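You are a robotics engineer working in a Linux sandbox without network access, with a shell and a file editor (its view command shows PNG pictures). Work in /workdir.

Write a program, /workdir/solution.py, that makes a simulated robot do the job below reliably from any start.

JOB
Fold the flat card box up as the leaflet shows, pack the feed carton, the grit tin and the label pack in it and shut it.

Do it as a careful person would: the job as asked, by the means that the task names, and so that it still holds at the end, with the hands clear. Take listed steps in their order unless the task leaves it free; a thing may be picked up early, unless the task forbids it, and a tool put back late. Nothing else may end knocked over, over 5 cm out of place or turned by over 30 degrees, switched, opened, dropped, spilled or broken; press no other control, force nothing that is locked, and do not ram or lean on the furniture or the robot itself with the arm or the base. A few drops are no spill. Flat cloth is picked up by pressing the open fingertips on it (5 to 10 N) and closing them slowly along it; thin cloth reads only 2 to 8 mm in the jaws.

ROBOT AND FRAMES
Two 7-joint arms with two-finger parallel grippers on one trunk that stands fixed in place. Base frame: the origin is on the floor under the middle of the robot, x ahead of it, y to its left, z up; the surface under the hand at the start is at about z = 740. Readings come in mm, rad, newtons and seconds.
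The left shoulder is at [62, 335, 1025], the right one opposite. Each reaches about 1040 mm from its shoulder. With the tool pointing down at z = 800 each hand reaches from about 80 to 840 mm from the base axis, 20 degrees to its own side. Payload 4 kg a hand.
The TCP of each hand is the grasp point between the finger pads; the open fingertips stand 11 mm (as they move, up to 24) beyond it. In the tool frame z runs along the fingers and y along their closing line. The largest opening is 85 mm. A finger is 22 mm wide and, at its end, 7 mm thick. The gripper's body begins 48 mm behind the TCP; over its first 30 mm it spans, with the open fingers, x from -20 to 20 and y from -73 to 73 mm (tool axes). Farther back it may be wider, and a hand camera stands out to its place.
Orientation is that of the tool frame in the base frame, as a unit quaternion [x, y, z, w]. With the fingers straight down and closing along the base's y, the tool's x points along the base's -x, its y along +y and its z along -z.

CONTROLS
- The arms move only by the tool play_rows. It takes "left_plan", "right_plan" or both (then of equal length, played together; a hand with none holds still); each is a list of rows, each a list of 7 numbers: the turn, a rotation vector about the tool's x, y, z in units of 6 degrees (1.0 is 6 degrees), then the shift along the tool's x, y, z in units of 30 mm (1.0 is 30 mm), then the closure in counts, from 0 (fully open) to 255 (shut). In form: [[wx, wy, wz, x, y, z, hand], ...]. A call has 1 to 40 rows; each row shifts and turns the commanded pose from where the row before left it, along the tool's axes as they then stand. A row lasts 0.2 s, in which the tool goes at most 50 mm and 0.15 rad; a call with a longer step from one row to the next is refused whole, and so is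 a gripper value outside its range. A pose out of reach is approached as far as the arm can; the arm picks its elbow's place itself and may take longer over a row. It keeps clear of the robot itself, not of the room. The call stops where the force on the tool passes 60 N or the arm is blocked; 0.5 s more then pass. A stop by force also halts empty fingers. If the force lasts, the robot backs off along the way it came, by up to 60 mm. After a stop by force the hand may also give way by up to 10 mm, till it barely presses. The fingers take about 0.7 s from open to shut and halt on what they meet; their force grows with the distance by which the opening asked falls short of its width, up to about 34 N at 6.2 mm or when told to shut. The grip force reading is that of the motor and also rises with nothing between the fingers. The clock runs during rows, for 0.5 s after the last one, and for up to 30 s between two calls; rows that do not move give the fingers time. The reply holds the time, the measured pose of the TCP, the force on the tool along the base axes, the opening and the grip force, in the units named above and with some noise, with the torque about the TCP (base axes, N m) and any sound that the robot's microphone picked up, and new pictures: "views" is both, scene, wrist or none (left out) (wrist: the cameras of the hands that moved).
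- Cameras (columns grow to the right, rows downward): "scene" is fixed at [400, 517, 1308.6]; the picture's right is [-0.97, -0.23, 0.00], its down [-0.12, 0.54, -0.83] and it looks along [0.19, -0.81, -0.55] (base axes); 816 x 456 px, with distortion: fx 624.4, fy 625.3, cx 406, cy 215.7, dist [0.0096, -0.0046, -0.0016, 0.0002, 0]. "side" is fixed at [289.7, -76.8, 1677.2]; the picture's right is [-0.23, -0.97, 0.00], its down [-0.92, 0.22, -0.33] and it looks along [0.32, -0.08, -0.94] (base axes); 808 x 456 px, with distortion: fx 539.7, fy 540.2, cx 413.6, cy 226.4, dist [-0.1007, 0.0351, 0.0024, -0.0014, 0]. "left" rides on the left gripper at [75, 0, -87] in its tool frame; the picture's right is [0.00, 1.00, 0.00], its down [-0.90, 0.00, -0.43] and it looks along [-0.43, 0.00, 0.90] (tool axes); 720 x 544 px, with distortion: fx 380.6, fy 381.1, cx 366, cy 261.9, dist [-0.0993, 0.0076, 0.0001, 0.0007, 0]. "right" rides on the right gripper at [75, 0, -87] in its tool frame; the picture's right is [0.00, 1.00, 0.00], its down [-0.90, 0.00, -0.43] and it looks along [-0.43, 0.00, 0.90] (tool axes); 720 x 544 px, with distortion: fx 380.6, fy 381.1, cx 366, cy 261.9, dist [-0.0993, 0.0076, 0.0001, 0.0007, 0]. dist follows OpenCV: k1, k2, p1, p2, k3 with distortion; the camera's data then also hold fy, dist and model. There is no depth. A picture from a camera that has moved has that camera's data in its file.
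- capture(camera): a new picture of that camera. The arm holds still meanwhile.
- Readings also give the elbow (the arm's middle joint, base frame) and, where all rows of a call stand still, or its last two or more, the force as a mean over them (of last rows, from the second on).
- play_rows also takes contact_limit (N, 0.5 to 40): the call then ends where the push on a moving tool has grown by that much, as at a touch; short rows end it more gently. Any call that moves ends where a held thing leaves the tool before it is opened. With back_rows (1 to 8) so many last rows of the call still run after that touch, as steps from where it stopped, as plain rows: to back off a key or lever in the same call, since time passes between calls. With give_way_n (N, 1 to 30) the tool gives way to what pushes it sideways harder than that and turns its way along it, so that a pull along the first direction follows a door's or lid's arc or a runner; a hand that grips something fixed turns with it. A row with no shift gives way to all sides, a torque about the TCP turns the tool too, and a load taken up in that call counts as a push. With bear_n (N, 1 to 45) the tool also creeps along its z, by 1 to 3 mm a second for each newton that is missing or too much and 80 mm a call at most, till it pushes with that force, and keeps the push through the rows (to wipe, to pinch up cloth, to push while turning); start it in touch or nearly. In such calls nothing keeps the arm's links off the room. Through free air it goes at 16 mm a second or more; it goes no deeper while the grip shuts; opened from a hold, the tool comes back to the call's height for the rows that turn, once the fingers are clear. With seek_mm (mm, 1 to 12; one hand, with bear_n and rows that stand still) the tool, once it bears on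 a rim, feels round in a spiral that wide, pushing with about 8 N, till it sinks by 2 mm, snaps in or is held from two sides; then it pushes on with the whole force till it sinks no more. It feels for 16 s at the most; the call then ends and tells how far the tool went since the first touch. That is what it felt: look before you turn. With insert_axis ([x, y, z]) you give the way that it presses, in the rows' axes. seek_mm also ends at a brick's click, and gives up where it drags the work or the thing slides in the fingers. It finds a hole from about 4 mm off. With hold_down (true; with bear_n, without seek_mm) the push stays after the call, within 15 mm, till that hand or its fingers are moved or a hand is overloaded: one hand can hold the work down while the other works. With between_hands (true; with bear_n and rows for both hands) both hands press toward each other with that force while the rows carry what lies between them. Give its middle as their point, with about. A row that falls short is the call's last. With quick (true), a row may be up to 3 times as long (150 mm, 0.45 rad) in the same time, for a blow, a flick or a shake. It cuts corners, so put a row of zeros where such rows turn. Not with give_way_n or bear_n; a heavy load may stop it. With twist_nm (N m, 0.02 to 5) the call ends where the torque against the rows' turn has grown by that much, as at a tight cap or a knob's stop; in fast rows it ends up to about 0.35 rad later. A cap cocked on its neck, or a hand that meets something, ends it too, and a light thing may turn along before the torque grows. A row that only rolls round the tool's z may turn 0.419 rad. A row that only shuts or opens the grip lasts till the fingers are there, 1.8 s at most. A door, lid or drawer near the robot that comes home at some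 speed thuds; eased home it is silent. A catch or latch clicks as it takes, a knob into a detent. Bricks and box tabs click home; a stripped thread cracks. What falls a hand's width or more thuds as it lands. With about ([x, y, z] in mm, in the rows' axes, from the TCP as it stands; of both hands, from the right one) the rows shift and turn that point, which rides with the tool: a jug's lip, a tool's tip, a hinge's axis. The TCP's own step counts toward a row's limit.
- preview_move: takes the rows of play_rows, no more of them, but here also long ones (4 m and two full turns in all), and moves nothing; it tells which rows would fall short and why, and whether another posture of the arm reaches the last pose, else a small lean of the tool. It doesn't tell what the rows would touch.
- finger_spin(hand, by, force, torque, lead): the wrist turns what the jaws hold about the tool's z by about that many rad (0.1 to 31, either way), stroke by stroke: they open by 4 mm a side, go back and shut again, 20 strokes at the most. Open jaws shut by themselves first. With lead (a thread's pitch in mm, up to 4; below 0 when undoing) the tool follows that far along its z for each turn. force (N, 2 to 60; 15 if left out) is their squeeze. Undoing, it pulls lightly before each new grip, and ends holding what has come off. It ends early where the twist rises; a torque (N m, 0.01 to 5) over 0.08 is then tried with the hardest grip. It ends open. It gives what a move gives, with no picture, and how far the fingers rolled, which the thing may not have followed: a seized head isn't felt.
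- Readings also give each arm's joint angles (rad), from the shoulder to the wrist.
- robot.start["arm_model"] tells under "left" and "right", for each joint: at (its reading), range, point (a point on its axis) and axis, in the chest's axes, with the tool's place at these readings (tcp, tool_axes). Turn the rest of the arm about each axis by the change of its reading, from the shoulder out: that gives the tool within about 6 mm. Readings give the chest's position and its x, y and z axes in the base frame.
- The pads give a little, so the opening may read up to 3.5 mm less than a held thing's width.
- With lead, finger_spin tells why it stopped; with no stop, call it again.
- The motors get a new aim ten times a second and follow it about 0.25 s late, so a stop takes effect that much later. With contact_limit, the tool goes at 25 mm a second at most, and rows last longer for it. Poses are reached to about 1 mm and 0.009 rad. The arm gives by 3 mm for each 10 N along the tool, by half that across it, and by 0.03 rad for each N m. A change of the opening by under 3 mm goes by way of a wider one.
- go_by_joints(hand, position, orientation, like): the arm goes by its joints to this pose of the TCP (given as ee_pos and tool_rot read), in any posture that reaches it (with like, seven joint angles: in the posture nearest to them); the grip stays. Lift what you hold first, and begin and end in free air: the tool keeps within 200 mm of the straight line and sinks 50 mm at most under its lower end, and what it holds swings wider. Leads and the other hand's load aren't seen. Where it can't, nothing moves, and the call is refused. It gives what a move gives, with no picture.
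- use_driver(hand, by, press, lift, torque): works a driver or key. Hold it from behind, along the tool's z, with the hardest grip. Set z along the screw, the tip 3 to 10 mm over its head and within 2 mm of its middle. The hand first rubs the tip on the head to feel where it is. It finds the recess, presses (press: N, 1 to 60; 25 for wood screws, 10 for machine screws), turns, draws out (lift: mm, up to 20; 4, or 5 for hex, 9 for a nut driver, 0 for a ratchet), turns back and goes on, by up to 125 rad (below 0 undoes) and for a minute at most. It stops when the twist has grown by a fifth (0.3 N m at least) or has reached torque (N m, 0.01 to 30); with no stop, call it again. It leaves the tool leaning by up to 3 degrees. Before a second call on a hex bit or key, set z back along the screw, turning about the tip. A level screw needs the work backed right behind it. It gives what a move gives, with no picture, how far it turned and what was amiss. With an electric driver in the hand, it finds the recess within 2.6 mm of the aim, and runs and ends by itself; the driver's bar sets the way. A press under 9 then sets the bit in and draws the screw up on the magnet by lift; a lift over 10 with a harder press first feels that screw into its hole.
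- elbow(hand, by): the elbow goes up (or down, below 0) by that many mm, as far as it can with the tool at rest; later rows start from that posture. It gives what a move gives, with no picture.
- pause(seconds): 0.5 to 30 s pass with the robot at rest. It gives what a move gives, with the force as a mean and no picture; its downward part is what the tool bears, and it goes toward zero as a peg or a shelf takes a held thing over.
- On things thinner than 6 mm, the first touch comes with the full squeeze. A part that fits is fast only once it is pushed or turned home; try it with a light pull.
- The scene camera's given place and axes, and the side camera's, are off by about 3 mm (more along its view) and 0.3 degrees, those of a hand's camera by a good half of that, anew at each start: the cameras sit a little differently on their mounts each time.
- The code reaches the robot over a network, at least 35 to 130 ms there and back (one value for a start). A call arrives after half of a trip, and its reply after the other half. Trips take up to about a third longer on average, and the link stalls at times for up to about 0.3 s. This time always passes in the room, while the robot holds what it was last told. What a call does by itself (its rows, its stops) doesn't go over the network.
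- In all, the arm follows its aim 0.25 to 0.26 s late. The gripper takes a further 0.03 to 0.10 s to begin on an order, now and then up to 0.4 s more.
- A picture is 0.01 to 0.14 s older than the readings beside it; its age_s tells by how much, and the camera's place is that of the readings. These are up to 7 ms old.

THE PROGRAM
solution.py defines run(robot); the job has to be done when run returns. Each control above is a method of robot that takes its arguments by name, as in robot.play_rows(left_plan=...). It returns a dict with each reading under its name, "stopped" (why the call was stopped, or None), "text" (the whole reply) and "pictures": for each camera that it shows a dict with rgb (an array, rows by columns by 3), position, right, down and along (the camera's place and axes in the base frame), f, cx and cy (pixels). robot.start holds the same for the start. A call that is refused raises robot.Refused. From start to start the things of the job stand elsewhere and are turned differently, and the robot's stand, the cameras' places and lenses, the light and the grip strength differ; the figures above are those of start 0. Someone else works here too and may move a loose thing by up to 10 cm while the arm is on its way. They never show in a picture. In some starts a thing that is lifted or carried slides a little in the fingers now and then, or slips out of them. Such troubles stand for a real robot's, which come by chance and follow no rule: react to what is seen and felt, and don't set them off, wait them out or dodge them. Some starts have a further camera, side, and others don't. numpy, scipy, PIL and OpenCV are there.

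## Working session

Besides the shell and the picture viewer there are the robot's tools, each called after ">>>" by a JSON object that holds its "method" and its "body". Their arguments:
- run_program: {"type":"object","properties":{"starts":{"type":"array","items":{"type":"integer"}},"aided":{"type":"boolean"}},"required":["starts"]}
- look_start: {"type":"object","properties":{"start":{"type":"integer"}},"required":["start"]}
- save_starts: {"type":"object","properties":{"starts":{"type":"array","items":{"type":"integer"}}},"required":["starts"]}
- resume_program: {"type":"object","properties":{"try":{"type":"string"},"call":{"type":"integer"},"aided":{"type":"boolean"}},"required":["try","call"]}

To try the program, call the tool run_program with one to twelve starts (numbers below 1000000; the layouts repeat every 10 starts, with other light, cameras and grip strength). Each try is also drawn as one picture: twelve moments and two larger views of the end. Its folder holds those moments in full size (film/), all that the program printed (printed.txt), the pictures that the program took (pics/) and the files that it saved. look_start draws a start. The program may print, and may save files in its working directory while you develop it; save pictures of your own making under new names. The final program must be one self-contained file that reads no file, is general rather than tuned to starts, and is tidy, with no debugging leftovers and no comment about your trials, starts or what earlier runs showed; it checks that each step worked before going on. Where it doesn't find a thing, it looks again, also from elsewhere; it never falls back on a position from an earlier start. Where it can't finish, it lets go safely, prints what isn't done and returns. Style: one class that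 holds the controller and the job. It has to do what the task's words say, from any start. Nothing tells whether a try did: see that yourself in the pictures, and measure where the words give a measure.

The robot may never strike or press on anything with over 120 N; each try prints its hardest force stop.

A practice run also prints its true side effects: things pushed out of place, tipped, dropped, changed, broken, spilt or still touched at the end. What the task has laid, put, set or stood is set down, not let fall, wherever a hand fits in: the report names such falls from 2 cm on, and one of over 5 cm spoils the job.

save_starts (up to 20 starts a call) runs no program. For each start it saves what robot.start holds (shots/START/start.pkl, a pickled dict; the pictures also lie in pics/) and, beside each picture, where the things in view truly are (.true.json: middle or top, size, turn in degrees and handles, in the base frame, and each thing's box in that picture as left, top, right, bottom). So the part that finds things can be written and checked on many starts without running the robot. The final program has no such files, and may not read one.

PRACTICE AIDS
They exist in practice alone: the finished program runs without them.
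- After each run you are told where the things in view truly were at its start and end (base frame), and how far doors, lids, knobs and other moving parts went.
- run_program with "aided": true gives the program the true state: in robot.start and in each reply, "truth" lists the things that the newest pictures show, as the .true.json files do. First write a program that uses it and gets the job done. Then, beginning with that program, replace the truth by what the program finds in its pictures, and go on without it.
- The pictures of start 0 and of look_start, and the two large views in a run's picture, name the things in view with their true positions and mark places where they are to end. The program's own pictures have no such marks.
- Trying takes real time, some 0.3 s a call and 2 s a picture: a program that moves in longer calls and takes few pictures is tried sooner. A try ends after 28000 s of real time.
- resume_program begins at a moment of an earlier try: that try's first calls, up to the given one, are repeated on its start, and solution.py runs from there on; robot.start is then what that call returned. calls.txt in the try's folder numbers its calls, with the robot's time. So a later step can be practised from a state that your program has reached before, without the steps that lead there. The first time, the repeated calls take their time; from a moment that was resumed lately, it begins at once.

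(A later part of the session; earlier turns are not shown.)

>>> {"method": "run_program", "body": {"starts": [1,7,10,12,13,14,15,16,18,19], "aided": true}}

```text
start 1: the program ran to its end; ended at 680 s after 323 calls; force stops 0; side effects: none; picture: runs/054_start1/film.png
truly, at the start (base frame, mm): flat card box middle [533.0, -49.0, 741.0], turned 9.0 degrees; feed carton middle [764.0, 108.0, 749.0], turned 61.0 degrees; flat card box inside top [533.0, -47.0, 743.0], turned 9.0 degrees; grit tin middle [709.0, 216.0, 749.0], turned 13.0 degrees; label pack middle [724.0, -26.0, 749.0], turned -91.0 degrees; flat card box front wall middle [549.0, -144.0, 741.0], turned to -0.0 degrees (shut 90.0, open 0.0); flat card box wall top middle [553.0, -171.0, 741.0], turned to -0.0 degrees (shut 90.0, open 0.0); flat card box inner wall middle [557.0, -199.0, 741.0], turned to 0.0 degrees (shut 90.0, open 0.0); flat card box left front ear middle [444.0, -162.0, 741.0], turned to -0.0 degrees (shut 90.0, open 0.0); flat card box left side middle [428.0, -66.0, 741.0], turned to -0.0 degrees (shut 90.0, open 0.0); flat card box right front ear middle [653.0, -128.0, 741.0], turned to -0.0 degrees (shut 90.0, open 0.0); flat card box right side middle [638.0, -32.0, 741.0], turned to -0.0 degrees (shut 90.0, open 0.0); flat card box back wall middle [518.0, 46.0, 741.0], turned to -0.0 degrees (shut 90.0, open 0.0); flat card box left back ear middle [413.0, 29.0, 741.0], turned to 0.0 degrees (shut 90.0, open 0.0); flat card box lid flap middle [490.0, 221.0, 741.0], turned to 0.0 degrees (shut 90.0, open 0.0); flat card box right back ear middle [623.0, 63.0, 741.0], turned to 0.0 degrees (shut 90.0, open 0.0)
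truly, at the end (base frame, mm): flat card box middle [520.0, -48.0, 741.0], turned 0.0 degrees; feed carton middle [494.0, -77.0, 752.0], turned 0.0 degrees; flat card box inside top [520.0, -47.0, 743.0], turned 0.0 degrees; grit tin middle [564.0, -70.0, 752.0], turned 9.0 degrees; label pack middle [519.0, -18.0, 752.0], turned -180.0 degrees; flat card box wall top middle [520.0, -117.0, 791.0], turned to 78.2 degrees (shut 90.0, open 0.0); flat card box left front ear middle [468.0, -117.0, 766.0], turned to 89.6 degrees (shut 90.0, open 0.0); flat card box front wall middle [520.0, -120.0, 766.0], turned to 89.5 degrees (shut 90.0, open 0.0); flat card box inner wall middle [520.0, -113.0, 768.0], turned to 100.8 degrees (shut 90.0, open 0.0); flat card box lid flap middle [520.0, -108.0, 769.0], turned to 86.6 degrees (shut 90.0, open 0.0); flat card box right front ear middle [573.0, -117.0, 766.0], turned to 89.6 degrees (shut 90.0, open 0.0); flat card box left lid wing middle [444.0, -44.0, 771.0], turned to 92.4 degrees (shut 90.0, open 0.0); flat card box lid middle [520.0, -41.0, 790.0], turned to 93.1 degrees (shut 90.0, open 0.0); flat card box left side middle [439.0, -48.0, 766.0], turned to 89.3 degrees (shut 90.0, open 0.0); flat card box left back ear middle [466.0, 20.0, 766.0], turned to 89.4 degrees (shut 90.0, open 0.0); flat card box back wall middle [520.0, 24.0, 766.0], turned to 87.5 degrees (shut 90.0, open 0.0)
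truly, parts that move: flat card box front wall turns from 90 (shut) to 0 (open) degrees: -0 at the start, -0.2 to 90.6 on the way, 89.5 at the end; flat card box wall top turns from 90 (shut) to 0 (open) degrees: -0 at the start, -0 to 80.3 on the way, 78.2 at the end; flat card box inner wall turns from 90 (shut) to 0 (open) degrees: 0 at the start, 0 to 144.4 on the way, 100.8 at the end; flat card box left front ear turns from 90 (shut) to 0 (open) degrees: -0 at the start, -12.6 to 148 on the way, 89.6 at the end; flat card box left side turns from 90 (shut) to 0 (open) degrees: -0 at the start, -0 to 140.6 on the way, 89.3 at the end; flat card box right front ear turns from 90 (shut) to 0 (open) degrees: -0 at the start, -7.7 to 152.2 on the way, 89.6 at the end; flat card box right side turns from 90 (shut) to 0 (open) degrees: -0 at the start, -0 to 138.3 on the way, 89.3 at the end; flat card box back wall turns from 90 (shut) to 0 (open) degrees: -0 at the start, -1 to 90.6 on the way, 87.5 at the end
The box is folded, packed and shut.
calls 323 t 680.3 cpu 39 wall 1860

start 7: the program ran to its end; ended at 722 s after 341 calls; force stops 0; side effects: none; picture: runs/054_start7/film.png
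truly, at the start (base frame, mm): flat card box middle [576.0, -68.0, 741.0], turned 175.0 degrees; feed carton middle [691.0, 177.0, 749.0], turned 178.0 degrees; flat card box inside top [575.0, -70.0, 743.0], turned 175.0 degrees; grit tin middle [774.0, -88.0, 749.0], turned -1.0 degrees; label pack middle [791.0, 111.0, 749.0], turned 71.0 degrees; flat card box inner wall middle [590.0, 83.0, 741.0], turned to 0.0 degrees (shut 90.0, open 0.0); flat card box right front ear middle [479.0, 39.0, 741.0], turned to -0.0 degrees (shut 90.0, open 0.0); flat card box wall top middle [587.0, 56.0, 741.0], turned to -0.0 degrees (shut 90.0, open 0.0); flat card box front wall middle [584.0, 28.0, 741.0], turned to -0.0 degrees (shut 90.0, open 0.0); flat card box right lid wing middle [463.0, -249.0, 741.0], turned to 0.0 degrees (shut 90.0, open 0.0); flat card box lid middle [558.0, -254.0, 741.0], turned to 0.0 degrees (shut 90.0, open 0.0); flat card box right back ear middle [461.0, -153.0, 741.0], turned to 0.0 degrees (shut 90.0, open 0.0); flat card box back wall middle [567.0, -164.0, 741.0], turned to -0.0 degrees (shut 90.0, open 0.0); red tray middle [590.0, 415.0, 760.0], turned -90.0 degrees; flat card box lid flap middle [550.0, -340.0, 741.0], turned to 0.0 degrees (shut 90.0, open 0.0); flat card box left lid wing middle [653.0, -266.0, 741.0], turned to 0.0 degrees (shut 90.0, open 0.0)
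truly, at the end (base frame, mm): flat card box middle [549.0, -105.0, 741.0], turned -161.0 degrees; grit tin middle [583.0, -75.0, 752.0], turned 7.0 degrees; flat card box wall top middle [526.0, -40.0, 791.0], turned to 78.3 degrees (shut 90.0, open 0.0); flat card box front wall middle [525.0, -37.0, 766.0], turned to 89.5 degrees (shut 90.0, open 0.0); flat card box lid flap middle [529.0, -48.0, 772.0], turned to 87.5 degrees (shut 90.0, open 0.0); flat card box inner wall middle [528.0, -44.0, 768.0], turned to 100.7 degrees (shut 90.0, open 0.0); flat card box right lid wing middle [477.0, -134.0, 773.0], turned to 89.2 degrees (shut 90.0, open 0.0); flat card box lid middle [551.0, -112.0, 791.0], turned to 92.1 degrees (shut 90.0, open 0.0); flat card box right side middle [471.0, -132.0, 766.0], turned to 89.2 degrees (shut 90.0, open 0.0); flat card box right back ear middle [519.0, -187.0, 766.0], turned to 89.7 degrees (shut 90.0, open 0.0); flat card box back wall middle [572.0, -174.0, 766.0], turned to 87.4 degrees (shut 90.0, open 0.0); flat card box left lid wing middle [622.0, -84.0, 773.0], turned to 92.6 degrees (shut 90.0, open 0.0); flat card box left side middle [626.0, -79.0, 766.0], turned to 89.2 degrees (shut 90.0, open 0.0); purple t-shirt middle [614.0, -630.0, 770.0]
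truly, parts that move: flat card box inner wall turns from 90 (shut) to 0 (open) degrees: 0 at the start, 0 to 144.2 on the way, 100.7 at the end; flat card box right front ear turns from 90 (shut) to 0 (open) degrees: -0 at the start, -22.8 to 150.3 on the way, 89.6 at the end; flat card box wall top turns from 90 (shut) to 0 (open) degrees: -0 at the start, -0 to 80.3 on the way, 78.3 at the end; flat card box front wall turns from 90 (shut) to 0 (open) degrees: -0 at the start, -0.2 to 90.6 on the way, 89.5 at the end; flat card box right lid wing turns from 90 (shut) to 0 (open) degrees: 0 at the start, 0 to 156 on the way, 89.2 at the end; flat card box lid turns from 90 (shut) to 0 (open) degrees: 0 at the start, -0.2 to 92.1 on the way, 92.1 at the end; flat card box right back ear turns from 90 (shut) to 0 (open) degrees: 0 at the start, -22.8 to 172 on the way, 89.7 at the end; flat card box back wall turns from 90 (shut) to 0 (open) degrees: -0 at the start, -0.8 to 90.6 on the way, 87.4 at the end
Setback in packing the feed carton: stopped in row 8 (left hand): the held thing left the tool; the commanded pose is now the measured one
  at call 228
The box is folded, packed and shut.
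calls 341 t 721.7 cpu 44 wall 1795

start 10: the program ran to its end; ended at 744 s after 353 calls; force stops 0; side effects: none; picture: runs/054_start10/film.png
truly, at the start (base frame, mm): flat card box middle [523.0, -253.0, 741.0], turned -3.0 degrees; feed carton middle [643.0, 53.0, 749.0], turned 148.0 degrees; flat card box inside top [523.0, -251.0, 743.0], turned -3.0 degrees; grit tin middle [704.0, -104.0, 749.0], turned -10.0 degrees; label pack middle [714.0, -265.0, 749.0], turned -71.0 degrees; flat card box left side middle [417.0, -248.0, 741.0], turned to -0.0 degrees (shut 90.0, open 0.0); flat card box left front ear middle [412.0, -345.0, 741.0], turned to -0.0 degrees (shut 90.0, open 0.0); flat card box lid flap middle [536.0, 20.0, 741.0], turned to 0.0 degrees (shut 90.0, open 0.0); flat card box front wall middle [518.0, -349.0, 741.0], turned to -0.0 degrees (shut 90.0, open 0.0); flat card box wall top middle [517.0, -377.0, 741.0], turned to -0.0 degrees (shut 90.0, open 0.0); flat card box inner wall middle [516.0, -404.0, 741.0], turned to 0.0 degrees (shut 90.0, open 0.0); flat card box left lid wing middle [437.0, -58.0, 741.0], turned to 0.0 degrees (shut 90.0, open 0.0); flat card box left back ear middle [422.0, -152.0, 741.0], turned to 0.0 degrees (shut 90.0, open 0.0); flat card box back wall middle [528.0, -157.0, 741.0], turned to -0.0 degrees (shut 90.0, open 0.0); flat card box lid middle [532.0, -66.0, 741.0], turned to -0.0 degrees (shut 90.0, open 0.0); flat card box right side middle [629.0, -258.0, 741.0], turned to -0.0 degrees (shut 90.0, open 0.0)
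truly, at the end (base frame, mm): flat card box middle [438.0, -187.0, 741.0], turned -12.0 degrees; feed carton middle [407.0, -209.0, 752.0], turned 168.0 degrees; flat card box inside top [439.0, -185.0, 743.0], turned -12.0 degrees; grit tin middle [477.0, -218.0, 752.0], turned -3.0 degrees; label pack middle [446.0, -159.0, 752.0], turned -12.0 degrees; flat card box wall top middle [424.0, -254.0, 791.0], turned to 78.5 degrees (shut 90.0, open 0.0); flat card box left front ear middle [373.0, -243.0, 766.0], turned to 89.6 degrees (shut 90.0, open 0.0); flat card box front wall middle [423.0, -257.0, 766.0], turned to 89.5 degrees (shut 90.0, open 0.0); flat card box inner wall middle [425.0, -250.0, 768.0], turned to 100.5 degrees (shut 90.0, open 0.0); flat card box lid flap middle [426.0, -246.0, 769.0], turned to 86.8 degrees (shut 90.0, open 0.0); flat card box right front ear middle [476.0, -265.0, 766.0], turned to 89.6 degrees (shut 90.0, open 0.0); flat card box left lid wing middle [365.0, -167.0, 771.0], turned to 92.8 degrees (shut 90.0, open 0.0); flat card box lid middle [440.0, -180.0, 790.0], turned to 93.0 degrees (shut 90.0, open 0.0); flat card box left side middle [358.0, -170.0, 766.0], turned to 89.3 degrees (shut 90.0, open 0.0); flat card box left back ear middle [400.0, -109.0, 766.0], turned to 89.4 degrees (shut 90.0, open 0.0); flat card box back wall middle [454.0, -116.0, 766.0], turned to 87.7 degrees (shut 90.0, open 0.0)
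truly, parts that move: flat card box left side turns from 90 (shut) to 0 (open) degrees: -0 at the start, -0 to 141.5 on the way, 89.3 at the end; flat card box left front ear turns from 90 (shut) to 0 (open) degrees: -0 at the start, -14.5 to 150.6 on the way, 89.6 at the end; flat card box lid flap turns from 90 (shut) to 0 (open) degrees: 0 at the start, 0 to 118.2 on the way, 86.8 at the end; flat card box front wall turns from 90 (shut) to 0 (open) degrees: -0 at the start, -0.1 to 90.5 on the way, 89.5 at the end; flat card box wall top turns from 90 (shut) to 0 (open) degrees: -0 at the start, -0 to 80.6 on the way, 78.5 at the end; flat card box inner wall turns from 90 (shut) to 0 (open) degrees: 0 at the start, 0 to 141.7 on the way, 100.5 at the end; flat card box left lid wing turns from 90 (shut) to 0 (open) degrees: 0 at the start, 0 to 162 on the way, 92.8 at the end; flat card box left back ear turns from 90 (shut) to 0 (open) degrees: 0 at the start, -14.5 to 170.3 on the way, 89.4 at the end
The box is folded, packed and shut.
calls 353 t 744.1 cpu 40 wall 1854

start 12: the program ran to its end; ended at 735 s after 335 calls; force stops 0; side effects: none; picture: runs/054_start12/film.png
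truly, at the start (base frame, mm): flat card box middle [658.0, -100.0, 741.0], turned -178.0 degrees; feed carton middle [669.0, 166.0, 749.0], turned 99.0 degrees; flat card box inside top [658.0, -102.0, 743.0], turned -178.0 degrees; grit tin middle [774.0, 182.0, 749.0], turned 176.0 degrees; label pack middle [832.0, 28.0, 749.0], turned 89.0 degrees; flat card box right back ear middle [554.0, -199.0, 741.0], turned to 0.0 degrees (shut 90.0, open 0.0); flat card box right side middle [551.0, -103.0, 741.0], turned to -0.0 degrees (shut 90.0, open 0.0); flat card box right lid wing middle [568.0, -293.0, 741.0], turned to 0.0 degrees (shut 90.0, open 0.0); flat card box right front ear middle [549.0, -6.0, 741.0], turned to -0.0 degrees (shut 90.0, open 0.0); flat card box back wall middle [660.0, -197.0, 741.0], turned to -0.0 degrees (shut 90.0, open 0.0); red tray middle [640.0, 465.0, 760.0], turned -90.0 degrees; flat card box inner wall middle [653.0, 51.0, 741.0], turned to 0.0 degrees (shut 90.0, open 0.0); flat card box lid middle [663.0, -288.0, 741.0], turned to 0.0 degrees (shut 90.0, open 0.0); flat card box front wall middle [655.0, -4.0, 741.0], turned to -0.0 degrees (shut 90.0, open 0.0); flat card box wall top middle [654.0, 24.0, 741.0], turned to -0.0 degrees (shut 90.0, open 0.0); flat card box lid flap middle [666.0, -374.0, 741.0], turned to 0.0 degrees (shut 90.0, open 0.0)
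truly, at the end (base frame, mm): flat card box middle [612.0, -20.0, 741.0], turned 180.0 degrees; feed carton middle [585.0, 8.0, 752.0], turned 180.0 degrees; grit tin middle [659.0, -2.0, 752.0], turned -172.0 degrees; label pack middle [609.0, -48.0, 752.0], turned 178.0 degrees; flat card box wall top middle [612.0, 48.0, 791.0], turned to 78.2 degrees (shut 90.0, open 0.0); flat card box front wall middle [612.0, 52.0, 766.0], turned to 89.5 degrees (shut 90.0, open 0.0); flat card box inner wall middle [612.0, 45.0, 768.0], turned to 100.8 degrees (shut 90.0, open 0.0); flat card box lid flap middle [612.0, 40.0, 769.0], turned to 86.6 degrees (shut 90.0, open 0.0); flat card box right lid wing middle [536.0, -24.0, 771.0], turned to 92.6 degrees (shut 90.0, open 0.0); flat card box lid middle [612.0, -27.0, 790.0], turned to 93.1 degrees (shut 90.0, open 0.0); flat card box right side middle [530.0, -20.0, 766.0], turned to 89.6 degrees (shut 90.0, open 0.0); flat card box back wall middle [612.0, -93.0, 766.0], turned to 87.5 degrees (shut 90.0, open 0.0); flat card box left lid wing middle [689.0, -25.0, 771.0], turned to 90.9 degrees (shut 90.0, open 0.0); flat card box left side middle [694.0, -20.0, 766.0], turned to 89.3 degrees (shut 90.0, open 0.0); purple t-shirt middle [663.0, -580.0, 770.0]; red tray middle [640.0, 465.0, 760.0], turned -90.0 degrees
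truly, parts that move: flat card box right back ear turns from 90 (shut) to 0 (open) degrees: 0 at the start, -19 to 172 on the way, 89.4 at the end; flat card box right side turns from 90 (shut) to 0 (open) degrees: -0 at the start, -0 to 142.8 on the way, 89.6 at the end; flat card box right lid wing turns from 90 (shut) to 0 (open) degrees: 0 at the start, 0 to 161.2 on the way, 92.6 at the end; flat card box right front ear turns from 90 (shut) to 0 (open) degrees: -0 at the start, -19 to 150 on the way, 89.6 at the end; flat card box back wall turns from 90 (shut) to 0 (open) degrees: -0 at the start, -0.9 to 90.6 on the way, 87.5 at the end; flat card box inner wall turns from 90 (shut) to 0 (open) degrees: 0 at the start, 0 to 148 on the way, 100.8 at the end; flat card box lid turns from 90 (shut) to 0 (open) degrees: 0 at the start, -0.3 to 93.1 on the way, 93.1 at the end; flat card box front wall turns from 90 (shut) to 0 (open) degrees: -0 at the start, -0.2 to 91.4 on the way, 89.5 at the end
The box is folded, packed and shut.
calls 335 t 734.3 cpu 38 wall 1943

start 13: the program ran to its end; ended at 769 s after 378 calls; force stops 0; side effects: none; picture: runs/054_start13/film.png
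truly, at the start (base frame, mm): flat card box middle [645.0, -249.0, 741.0], turned -176.0 degrees; feed carton middle [709.0, 132.0, 749.0], turned 33.0 degrees; flat card box inside top [645.0, -250.0, 743.0], turned -176.0 degrees; grit tin middle [650.0, 24.0, 749.0], turned 1.0 degrees; label pack middle [797.0, -161.0, 749.0], turned 92.0 degrees; flat card box right back ear middle [545.0, -351.0, 741.0], turned to 0.0 degrees (shut 90.0, open 0.0); flat card box right lid wing middle [562.0, -445.0, 741.0], turned to 0.0 degrees (shut 90.0, open 0.0); flat card box right side middle [539.0, -255.0, 741.0], turned to -0.0 degrees (shut 90.0, open 0.0); flat card box back wall middle [651.0, -345.0, 741.0], turned to -0.0 degrees (shut 90.0, open 0.0); flat card box lid middle [657.0, -436.0, 741.0], turned to 0.0 degrees (shut 90.0, open 0.0); red tray middle [540.0, 365.0, 760.0], turned -90.0 degrees; flat card box lid flap middle [662.0, -522.0, 741.0], turned to 0.0 degrees (shut 90.0, open 0.0); flat card box inner wall middle [636.0, -97.0, 741.0], turned to 0.0 degrees (shut 90.0, open 0.0); flat card box right front ear middle [533.0, -158.0, 741.0], turned to -0.0 degrees (shut 90.0, open 0.0); flat card box wall top middle [637.0, -125.0, 741.0], turned to -0.0 degrees (shut 90.0, open 0.0); flat card box left lid wing middle [752.0, -433.0, 741.0], turned to 0.0 degrees (shut 90.0, open 0.0)
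truly, at the end (base frame, mm): flat card box middle [536.0, -157.0, 741.0], turned -163.0 degrees; feed carton middle [501.0, -141.0, 752.0], turned 17.0 degrees; grit tin middle [570.0, -127.0, 752.0], turned 5.0 degrees; flat card box wall top middle [516.0, -92.0, 791.0], turned to 84.9 degrees (shut 90.0, open 0.0); flat card box front wall middle [515.0, -89.0, 766.0], turned to 89.4 degrees (shut 90.0, open 0.0); flat card box lid flap middle [518.0, -100.0, 770.0], turned to 87.2 degrees (shut 90.0, open 0.0); flat card box inner wall middle [517.0, -96.0, 767.0], turned to 94.2 degrees (shut 90.0, open 0.0); flat card box lid middle [538.0, -164.0, 790.0], turned to 92.5 degrees (shut 90.0, open 0.0); flat card box right lid wing middle [464.0, -184.0, 772.0], turned to 91.9 degrees (shut 90.0, open 0.0); flat card box right side middle [458.0, -182.0, 766.0], turned to 89.2 degrees (shut 90.0, open 0.0); flat card box back wall middle [557.0, -227.0, 766.0], turned to 87.6 degrees (shut 90.0, open 0.0); flat card box left lid wing middle [611.0, -139.0, 772.0], turned to 90.1 degrees (shut 90.0, open 0.0); flat card box left side middle [614.0, -133.0, 766.0], turned to 89.2 degrees (shut 90.0, open 0.0); purple t-shirt middle [564.0, -680.0, 770.0]
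truly, parts that move: flat card box right back ear turns from 90 (shut) to 0 (open) degrees: 0 at the start, -18.8 to 171.5 on the way, 89.6 at the end; flat card box right lid wing turns from 90 (shut) to 0 (open) degrees: 0 at the start, 0 to 160.9 on the way, 91.9 at the end; flat card box right side turns from 90 (shut) to 0 (open) degrees: -0 at the start, -0 to 142.8 on the way, 89.2 at the end; flat card box back wall turns from 90 (shut) to 0 (open) degrees: -0 at the start, -0.8 to 90.6 on the way, 87.6 at the end; flat card box lid turns from 90 (shut) to 0 (open) degrees: 0 at the start, -0.2 to 92.5 on the way, 92.5 at the end; flat card box lid flap turns from 90 (shut) to 0 (open) degrees: 0 at the start, 0 to 114.7 on the way, 87.2 at the end; flat card box inner wall turns from 90 (shut) to 0 (open) degrees: 0 at the start, 0 to 149.5 on the way, 94.2 at the end; flat card box right front ear turns from 90 (shut) to 0 (open) degrees: -0 at the start, -18.9 to 150.2 on the way, 89.6 at the end
Setback in folding the near wing: it stands at 0 degrees only
  at call 224
The box is folded, packed and shut.
calls 378 t 768.5 cpu 40 wall 1980

start 14: the program ran to its end; ended at 653 s after 304 calls; force stops 0; side effects: none; picture: runs/054_start14/film.png
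truly, at the start (base frame, mm): flat card box middle [608.0, -63.0, 741.0], turned 13.0 degrees; feed carton middle [746.0, 172.0, 749.0], turned 88.0 degrees; flat card box inside top [608.0, -62.0, 743.0], turned 13.0 degrees; grit tin middle [782.0, -36.0, 749.0], turned -80.0 degrees; label pack middle [676.0, -314.0, 749.0], turned -167.0 degrees; flat card box lid flap middle [547.0, 203.0, 741.0], turned to 0.0 degrees (shut 90.0, open 0.0); flat card box lid middle [566.0, 119.0, 741.0], turned to -0.0 degrees (shut 90.0, open 0.0); flat card box left lid wing middle [473.0, 101.0, 741.0], turned to 0.0 degrees (shut 90.0, open 0.0); flat card box right lid wing middle [659.0, 144.0, 741.0], turned to 0.0 degrees (shut 90.0, open 0.0); flat card box left front ear middle [527.0, -182.0, 741.0], turned to -0.0 degrees (shut 90.0, open 0.0); flat card box back wall middle [587.0, 30.0, 741.0], turned to -0.0 degrees (shut 90.0, open 0.0); flat card box left back ear middle [484.0, 6.0, 741.0], turned to 0.0 degrees (shut 90.0, open 0.0); red tray middle [540.0, 415.0, 760.0], turned -90.0 degrees; flat card box inner wall middle [643.0, -211.0, 741.0], turned to 0.0 degrees (shut 90.0, open 0.0); flat card box right back ear middle [690.0, 54.0, 741.0], turned to 0.0 degrees (shut 90.0, open 0.0); flat card box left side middle [505.0, -87.0, 741.0], turned to -0.0 degrees (shut 90.0, open 0.0)
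truly, at the end (base frame, mm): flat card box middle [529.0, -88.0, 741.0], turned -1.0 degrees; feed carton middle [503.0, -116.0, 752.0], turned -1.0 degrees; flat card box inside top [529.0, -86.0, 743.0], turned -1.0 degrees; grit tin middle [570.0, -110.0, 752.0], turned -99.0 degrees; label pack middle [530.0, -59.0, 752.0], turned 179.0 degrees; flat card box wall top middle [528.0, -157.0, 791.0], turned to 78.5 degrees (shut 90.0, open 0.0); flat card box left front ear middle [475.0, -156.0, 766.0], turned to 89.6 degrees (shut 90.0, open 0.0); flat card box front wall middle [528.0, -160.0, 766.0], turned to 89.5 degrees (shut 90.0, open 0.0); flat card box inner wall middle [528.0, -153.0, 768.0], turned to 100.5 degrees (shut 90.0, open 0.0); flat card box lid flap middle [528.0, -148.0, 770.0], turned to 87.0 degrees (shut 90.0, open 0.0); flat card box right front ear middle [581.0, -158.0, 766.0], turned to 89.6 degrees (shut 90.0, open 0.0); flat card box lid middle [529.0, -81.0, 790.0], turned to 92.7 degrees (shut 90.0, open 0.0); flat card box left lid wing middle [453.0, -83.0, 772.0], turned to 92.0 degrees (shut 90.0, open 0.0); flat card box left side middle [447.0, -87.0, 766.0], turned to 89.2 degrees (shut 90.0, open 0.0); flat card box left back ear middle [476.0, -19.0, 766.0], turned to 89.7 degrees (shut 90.0, open 0.0); flat card box back wall middle [531.0, -15.0, 766.0], turned to 87.5 degrees (shut 90.0, open 0.0)
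truly, parts that move: flat card box lid flap turns from 90 (shut) to 0 (open) degrees: 0 at the start, 0 to 117 on the way, 87 at the end; flat card box lid turns from 90 (shut) to 0 (open) degrees: -0 at the start, -0.3 to 92.7 on the way, 92.7 at the end; flat card box left lid wing turns from 90 (shut) to 0 (open) degrees: 0 at the start, 0 to 160.9 on the way, 92 at the end; flat card box right lid wing turns from 90 (shut) to 0 (open) degrees: 0 at the start, 0 to 165.1 on the way, 94.1 at the end; flat card box left front ear turns from 90 (shut) to 0 (open) degrees: -0 at the start, -19.8 to 148.5 on the way, 89.6 at the end; flat card box back wall turns from 90 (shut) to 0 (open) degrees: -0 at the start, -0.9 to 90.6 on the way, 87.5 at the end; flat card box left back ear turns from 90 (shut) to 0 (open) degrees: 0 at the start, -19.7 to 171.4 on the way, 89.7 at the end; flat card box inner wall turns from 90 (shut) to 0 (open) degrees: 0 at the start, 0 to 145.9 on the way, 100.5 at the end
The box is folded, packed and shut.
calls 304 t 652.4 cpu 41 wall 1806

start 15: the program ran to its end; ended at 648 s after 303 calls; force stops 0; side effects: none; picture: runs/054_start15/film.png
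truly, at the start (base frame, mm): flat card box middle [512.0, -74.0, 741.0], turned -18.0 degrees; feed carton middle [727.0, 192.0, 749.0], turned 67.0 degrees; flat card box inside top [513.0, -72.0, 743.0], turned -18.0 degrees; grit tin middle [739.0, 83.0, 749.0], turned -93.0 degrees; label pack middle [630.0, -259.0, 749.0], turned -81.0 degrees; flat card box left lid wing middle [482.0, 137.0, 741.0], turned to 0.0 degrees (shut 90.0, open 0.0); flat card box inner wall middle [464.0, -218.0, 741.0], turned to 0.0 degrees (shut 90.0, open 0.0); flat card box wall top middle [473.0, -191.0, 741.0], turned to -0.0 degrees (shut 90.0, open 0.0); flat card box lid flap middle [599.0, 186.0, 741.0], turned to 0.0 degrees (shut 90.0, open 0.0); flat card box front wall middle [482.0, -165.0, 741.0], turned to -0.0 degrees (shut 90.0, open 0.0); flat card box lid middle [571.0, 104.0, 741.0], turned to -0.0 degrees (shut 90.0, open 0.0); flat card box right front ear middle [582.0, -200.0, 741.0], turned to -0.0 degrees (shut 90.0, open 0.0); red tray middle [490.0, 415.0, 760.0], turned -90.0 degrees; flat card box left front ear middle [381.0, -133.0, 741.0], turned to -0.0 degrees (shut 90.0, open 0.0); flat card box left back ear middle [442.0, 51.0, 741.0], turned to 0.0 degrees (shut 90.0, open 0.0); flat card box back wall middle [543.0, 18.0, 741.0], turned to -0.0 degrees (shut 90.0, open 0.0)
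truly, at the end (base frame, mm): flat card box middle [523.0, -75.0, 741.0], turned -1.0 degrees; feed carton middle [496.0, -101.0, 752.0], turned -1.0 degrees; flat card box inside top [523.0, -73.0, 743.0], turned -1.0 degrees; grit tin middle [566.0, -96.0, 752.0], turned -99.0 degrees; label pack middle [525.0, -45.0, 752.0], turned -1.0 degrees; flat card box wall top middle [522.0, -144.0, 791.0], turned to 79.4 degrees (shut 90.0, open 0.0); flat card box left front ear middle [469.0, -142.0, 766.0], turned to 89.6 degrees (shut 90.0, open 0.0); flat card box front wall middle [522.0, -147.0, 766.0], turned to 89.5 degrees (shut 90.0, open 0.0); flat card box inner wall middle [522.0, -140.0, 768.0], turned to 99.6 degrees (shut 90.0, open 0.0); flat card box lid flap middle [522.0, -135.0, 770.0], turned to 87.1 degrees (shut 90.0, open 0.0); flat card box right front ear middle [574.0, -145.0, 766.0], turned to 89.6 degrees (shut 90.0, open 0.0); flat card box left lid wing middle [447.0, -69.0, 772.0], turned to 92.1 degrees (shut 90.0, open 0.0); flat card box lid middle [524.0, -68.0, 790.0], turned to 92.7 degrees (shut 90.0, open 0.0); flat card box left side middle [442.0, -73.0, 766.0], turned to 89.3 degrees (shut 90.0, open 0.0); flat card box left back ear middle [471.0, -5.0, 766.0], turned to 89.4 degrees (shut 90.0, open 0.0); flat card box back wall middle [525.0, -2.0, 766.0], turned to 87.6 degrees (shut 90.0, open 0.0)
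truly, parts that move: flat card box left lid wing turns from 90 (shut) to 0 (open) degrees: 0 at the start, 0 to 160.9 on the way, 92.1 at the end; flat card box inner wall turns from 90 (shut) to 0 (open) degrees: 0 at the start, 0 to 146.3 on the way, 99.6 at the end; flat card box wall top turns from 90 (shut) to 0 (open) degrees: -0 at the start, -0 to 80.8 on the way, 79.4 at the end; flat card box lid flap turns from 90 (shut) to 0 (open) degrees: 0 at the start, 0 to 117.5 on the way, 87.1 at the end; flat card box front wall turns from 90 (shut) to 0 (open) degrees: -0 at the start, -0.2 to 90.6 on the way, 89.5 at the end; flat card box lid turns from 90 (shut) to 0 (open) degrees: -0 at the start, -0.4 to 92.7 on the way, 92.7 at the end; flat card box right front ear turns from 90 (shut) to 0 (open) degrees: -0 at the start, -9.1 to 150.1 on the way, 89.6 at the end; flat card box left front ear turns from 90 (shut) to 0 (open) degrees: -0 at the start, -16 to 150.4 on the way, 89.6 at the end
The box is folded, packed and shut.
calls 303 t 647.5 cpu 36 wall 1709

start 16: the program ran to its end; ended at 686 s after 319 calls; force stops 0; side effects: none; picture: runs/054_start16/film.png
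truly, at the start (base frame, mm): flat card box middle [601.0, 90.0, 741.0], turned 172.0 degrees; feed carton middle [792.0, 202.0, 749.0], turned -114.0 degrees; flat card box inside top [601.0, 88.0, 743.0], turned 172.0 degrees; grit tin middle [811.0, -68.0, 749.0], turned -93.0 degrees; label pack middle [732.0, -230.0, 749.0], turned -55.0 degrees; flat card box right front ear middle [511.0, 202.0, 741.0], turned to -0.0 degrees (shut 90.0, open 0.0); flat card box wall top middle [619.0, 213.0, 741.0], turned to -0.0 degrees (shut 90.0, open 0.0); flat card box right side middle [496.0, 105.0, 741.0], turned to -0.0 degrees (shut 90.0, open 0.0); flat card box inner wall middle [623.0, 240.0, 741.0], turned to 0.0 degrees (shut 90.0, open 0.0); flat card box front wall middle [615.0, 185.0, 741.0], turned to -0.0 degrees (shut 90.0, open 0.0); flat card box lid flap middle [561.0, -181.0, 741.0], turned to 0.0 degrees (shut 90.0, open 0.0); flat card box right lid wing middle [479.0, -85.0, 741.0], turned to 0.0 degrees (shut 90.0, open 0.0); flat card box lid middle [574.0, -95.0, 741.0], turned to 0.0 degrees (shut 90.0, open 0.0); flat card box right back ear middle [483.0, 11.0, 741.0], turned to 0.0 degrees (shut 90.0, open 0.0); red tray middle [590.0, 465.0, 760.0], turned -90.0 degrees; flat card box left front ear middle [720.0, 171.0, 741.0], turned to -0.0 degrees (shut 90.0, open 0.0)
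truly, at the end (base frame, mm): flat card box middle [529.0, 59.0, 741.0], turned -167.0 degrees; feed carton middle [496.0, 80.0, 752.0], turned -167.0 degrees; grit tin middle [564.0, 86.0, 752.0], turned -95.0 degrees; label pack middle [535.0, 30.0, 752.0], turned 13.0 degrees; flat card box wall top middle [513.0, 126.0, 791.0], turned to 80.7 degrees (shut 90.0, open 0.0); flat card box front wall middle [512.0, 129.0, 766.0], turned to 89.5 degrees (shut 90.0, open 0.0); flat card box inner wall middle [514.0, 122.0, 767.0], turned to 98.4 degrees (shut 90.0, open 0.0); flat card box lid flap middle [515.0, 118.0, 770.0], turned to 86.9 degrees (shut 90.0, open 0.0); flat card box right lid wing middle [456.0, 38.0, 772.0], turned to 93.7 degrees (shut 90.0, open 0.0); flat card box lid middle [530.0, 52.0, 790.0], turned to 92.8 degrees (shut 90.0, open 0.0); flat card box right side middle [449.0, 41.0, 766.0], turned to 89.3 degrees (shut 90.0, open 0.0); flat card box back wall middle [545.0, -11.0, 766.0], turned to 87.5 degrees (shut 90.0, open 0.0); flat card box left lid wing middle [604.0, 73.0, 772.0], turned to 90.7 degrees (shut 90.0, open 0.0); flat card box left side middle [608.0, 78.0, 766.0], turned to 89.3 degrees (shut 90.0, open 0.0); red tray middle [590.0, 465.0, 760.0], turned -90.0 degrees; purple t-shirt middle [614.0, -580.0, 770.0]
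truly, parts that move: flat card box right front ear turns from 90 (shut) to 0 (open) degrees: -0 at the start, -20 to 149.4 on the way, 89.6 at the end; flat card box wall top turns from 90 (shut) to 0 (open) degrees: -0 at the start, -0.3 to 82.3 on the way, 80.7 at the end; flat card box right side turns from 90 (shut) to 0 (open) degrees: -0 at the start, -0 to 143.2 on the way, 89.3 at the end; flat card box inner wall turns from 90 (shut) to 0 (open) degrees: 0 at the start, 0 to 149.1 on the way, 98.4 at the end; flat card box front wall turns from 90 (shut) to 0 (open) degrees: -0 at the start, -0.2 to 90.5 on the way, 89.5 at the end; flat card box lid flap turns from 90 (shut) to 0 (open) degrees: 0 at the start, 0 to 118.5 on the way, 86.9 at the end; flat card box right lid wing turns from 90 (shut) to 0 (open) degrees: 0 at the start, 0 to 163.6 on the way, 93.7 at the end; flat card box lid turns from 90 (shut) to 0 (open) degrees: 0 at the start, -0.3 to 92.8 on the way, 92.8 at the end
Setback in packing the feed carton: the fingers came down on something
  at call 208
The box is folded, packed and shut.
calls 319 t 685.6 cpu 42 wall 1769

start 18: the program ran to its end; ended at 644 s after 302 calls; force stops 0; side effects: none; picture: runs/054_start18/film.png
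truly, at the start (base frame, mm): flat card box middle [543.0, -9.0, 741.0], turned 179.0 degrees; feed carton middle [729.0, 120.0, 749.0], turned 158.0 degrees; flat card box inside top [543.0, -11.0, 743.0], turned 179.0 degrees; grit tin middle [748.0, 40.0, 749.0], turned 23.0 degrees; label pack middle [741.0, -59.0, 749.0], turned 75.0 degrees; flat card box inner wall middle [545.0, 143.0, 741.0], turned to 0.0 degrees (shut 90.0, open 0.0); flat card box wall top middle [545.0, 115.0, 741.0], turned to -0.0 degrees (shut 90.0, open 0.0); flat card box front wall middle [544.0, 87.0, 741.0], turned to -0.0 degrees (shut 90.0, open 0.0); flat card box right front ear middle [438.0, 90.0, 741.0], turned to -0.0 degrees (shut 90.0, open 0.0); flat card box right lid wing middle [444.0, -198.0, 741.0], turned to 0.0 degrees (shut 90.0, open 0.0); flat card box right back ear middle [435.0, -103.0, 741.0], turned to 0.0 degrees (shut 90.0, open 0.0); flat card box left front ear middle [650.0, 87.0, 741.0], turned to -0.0 degrees (shut 90.0, open 0.0); flat card box lid middle [540.0, -196.0, 741.0], turned to 0.0 degrees (shut 90.0, open 0.0); flat card box back wall middle [541.0, -105.0, 741.0], turned to -0.0 degrees (shut 90.0, open 0.0); flat card box right side middle [437.0, -7.0, 741.0], turned to -0.0 degrees (shut 90.0, open 0.0); flat card box lid flap middle [539.0, -283.0, 741.0], turned to 0.0 degrees (shut 90.0, open 0.0)
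truly, at the end (base frame, mm): flat card box middle [547.0, 0.0, 741.0], turned 178.0 degrees; feed carton middle [520.0, 25.0, 752.0], turned 178.0 degrees; grit tin middle [593.0, 19.0, 752.0], turned 64.0 degrees; label pack middle [543.0, -31.0, 752.0], turned -1.0 degrees; flat card box wall top middle [549.0, 68.0, 791.0], turned to 78.7 degrees (shut 90.0, open 0.0); flat card box front wall middle [549.0, 72.0, 766.0], turned to 89.5 degrees (shut 90.0, open 0.0); flat card box lid flap middle [549.0, 60.0, 772.0], turned to 87.6 degrees (shut 90.0, open 0.0); flat card box inner wall middle [549.0, 65.0, 768.0], turned to 100.3 degrees (shut 90.0, open 0.0); flat card box right lid wing middle [471.0, -2.0, 773.0], turned to 92.6 degrees (shut 90.0, open 0.0); flat card box lid middle [547.0, -7.0, 791.0], turned to 91.9 degrees (shut 90.0, open 0.0); flat card box right side middle [465.0, 2.0, 766.0], turned to 89.2 degrees (shut 90.0, open 0.0); flat card box right back ear middle [491.0, -67.0, 766.0], turned to 89.4 degrees (shut 90.0, open 0.0); flat card box back wall middle [545.0, -73.0, 766.0], turned to 87.4 degrees (shut 90.0, open 0.0); flat card box left lid wing middle [624.0, -7.0, 773.0], turned to 90.8 degrees (shut 90.0, open 0.0); flat card box left side middle [629.0, -3.0, 766.0], turned to 89.2 degrees (shut 90.0, open 0.0); red tray middle [540.0, 465.0, 760.0], turned -90.0 degrees
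truly, parts that move: flat card box inner wall turns from 90 (shut) to 0 (open) degrees: 0 at the start, 0 to 144.6 on the way, 100.3 at the end; flat card box wall top turns from 90 (shut) to 0 (open) degrees: -0 at the start, -0 to 80.5 on the way, 78.7 at the end; flat card box front wall turns from 90 (shut) to 0 (open) degrees: -0 at the start, -0.2 to 90.5 on the way, 89.5 at the end; flat card box right front ear turns from 90 (shut) to 0 (open) degrees: -0 at the start, -19.1 to 151.7 on the way, 89.6 at the end; flat card box right lid wing turns from 90 (shut) to 0 (open) degrees: 0 at the start, 0 to 161.5 on the way, 92.6 at the end; flat card box right back ear turns from 90 (shut) to 0 (open) degrees: 0 at the start, -19.1 to 172 on the way, 89.4 at the end; flat card box left front ear turns from 90 (shut) to 0 (open) degrees: -0 at the start, -10.8 to 152.5 on the way, 89.6 at the end; flat card box lid turns from 90 (shut) to 0 (open) degrees: 0 at the start, -0.3 to 91.9 on the way, 91.9 at the end
The box is folded, packed and shut.
calls 302 t 644.1 cpu 41 wall 1715

start 19: the program ran to its end; ended at 756 s after 362 calls; force stops 0; side effects: none; picture: runs/054_start19/film.png
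truly, at the start (base frame, mm): flat card box middle [470.0, 14.0, 741.0], turned -179.0 degrees; feed carton middle [697.0, 64.0, 749.0], turned 150.0 degrees; flat card box inside top [470.0, 12.0, 743.0], turned -179.0 degrees; grit tin middle [661.0, -39.0, 749.0], turned -87.0 degrees; label pack middle [702.0, -180.0, 749.0], turned -69.0 degrees; flat card box lid middle [474.0, -174.0, 741.0], turned to 0.0 degrees (shut 90.0, open 0.0); flat card box lid flap middle [476.0, -260.0, 741.0], turned to 0.0 degrees (shut 90.0, open 0.0); flat card box left lid wing middle [570.0, -174.0, 741.0], turned to 0.0 degrees (shut 90.0, open 0.0); flat card box right lid wing middle [379.0, -179.0, 741.0], turned to 0.0 degrees (shut 90.0, open 0.0); flat card box back wall middle [472.0, -83.0, 741.0], turned to -0.0 degrees (shut 90.0, open 0.0); flat card box left back ear middle [578.0, -80.0, 741.0], turned to 0.0 degrees (shut 90.0, open 0.0); flat card box right back ear middle [366.0, -85.0, 741.0], turned to 0.0 degrees (shut 90.0, open 0.0); flat card box left side middle [576.0, 16.0, 741.0], turned to -0.0 degrees (shut 90.0, open 0.0); flat card box inner wall middle [466.0, 165.0, 741.0], turned to 0.0 degrees (shut 90.0, open 0.0); flat card box wall top middle [467.0, 138.0, 741.0], turned to -0.0 degrees (shut 90.0, open 0.0); flat card box front wall middle [467.0, 110.0, 741.0], turned to -0.0 degrees (shut 90.0, open 0.0)
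truly, at the end (base frame, mm): flat card box middle [533.0, -68.0, 741.0], turned 180.0 degrees; feed carton middle [506.0, -42.0, 752.0], turned 180.0 degrees; flat card box inside top [533.0, -70.0, 743.0], turned 180.0 degrees; grit tin middle [577.0, -48.0, 752.0], turned -93.0 degrees; label pack middle [534.0, -99.0, 752.0], turned -1.0 degrees; flat card box wall top middle [533.0, 0.0, 791.0], turned to 78.7 degrees (shut 90.0, open 0.0); flat card box front wall middle [533.0, 4.0, 766.0], turned to 89.5 degrees (shut 90.0, open 0.0); flat card box lid flap middle [533.0, -8.0, 771.0], turned to 87.3 degrees (shut 90.0, open 0.0); flat card box inner wall middle [533.0, -3.0, 768.0], turned to 100.3 degrees (shut 90.0, open 0.0); flat card box right lid wing middle [457.0, -72.0, 772.0], turned to 92.7 degrees (shut 90.0, open 0.0); flat card box right side middle [451.0, -68.0, 766.0], turned to 89.2 degrees (shut 90.0, open 0.0); flat card box lid middle [533.0, -75.0, 791.0], turned to 92.3 degrees (shut 90.0, open 0.0); flat card box right back ear middle [478.0, -136.0, 766.0], turned to 89.4 degrees (shut 90.0, open 0.0); flat card box back wall middle [533.0, -141.0, 766.0], turned to 87.4 degrees (shut 90.0, open 0.0); flat card box left lid wing middle [610.0, -73.0, 772.0], turned to 90.6 degrees (shut 90.0, open 0.0); flat card box left side middle [615.0, -69.0, 766.0], turned to 89.2 degrees (shut 90.0, open 0.0)
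truly, parts that move: flat card box lid turns from 90 (shut) to 0 (open) degrees: 0 at the start, -0.2 to 92.3 on the way, 92.3 at the end; flat card box lid flap turns from 90 (shut) to 0 (open) degrees: 0 at the start, 0 to 116.7 on the way, 87.3 at the end; flat card box left lid wing turns from 90 (shut) to 0 (open) degrees: 0 at the start, 0 to 158.5 on the way, 90.6 at the end; flat card box right lid wing turns from 90 (shut) to 0 (open) degrees: 0 at the start, 0 to 162.4 on the way, 92.7 at the end; flat card box back wall turns from 90 (shut) to 0 (open) degrees: -0 at the start, -1 to 90.6 on the way, 87.4 at the end; flat card box left back ear turns from 90 (shut) to 0 (open) degrees: 0 at the start, -10.6 to 172 on the way, 89.4 at the end; flat card box right back ear turns from 90 (shut) to 0 (open) degrees: 0 at the start, -17.1 to 172 on the way, 89.4 at the end; flat card box left side turns from 90 (shut) to 0 (open) degrees: -0 at the start, -0 to 139.6 on the way, 89.2 at the end
Setback in packing the grit tin: stopped in row 1 (right hand): the held thing left the tool; the commanded pose is now the measured one
  at call 254
Setback in packing the label pack: stopped in row 6 (right hand): the held thing left the tool; the commanded pose is now the measured one
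  at call 296
The box is folded, packed and shut.
calls 362 t 755.5 cpu 42 wall 1917
```

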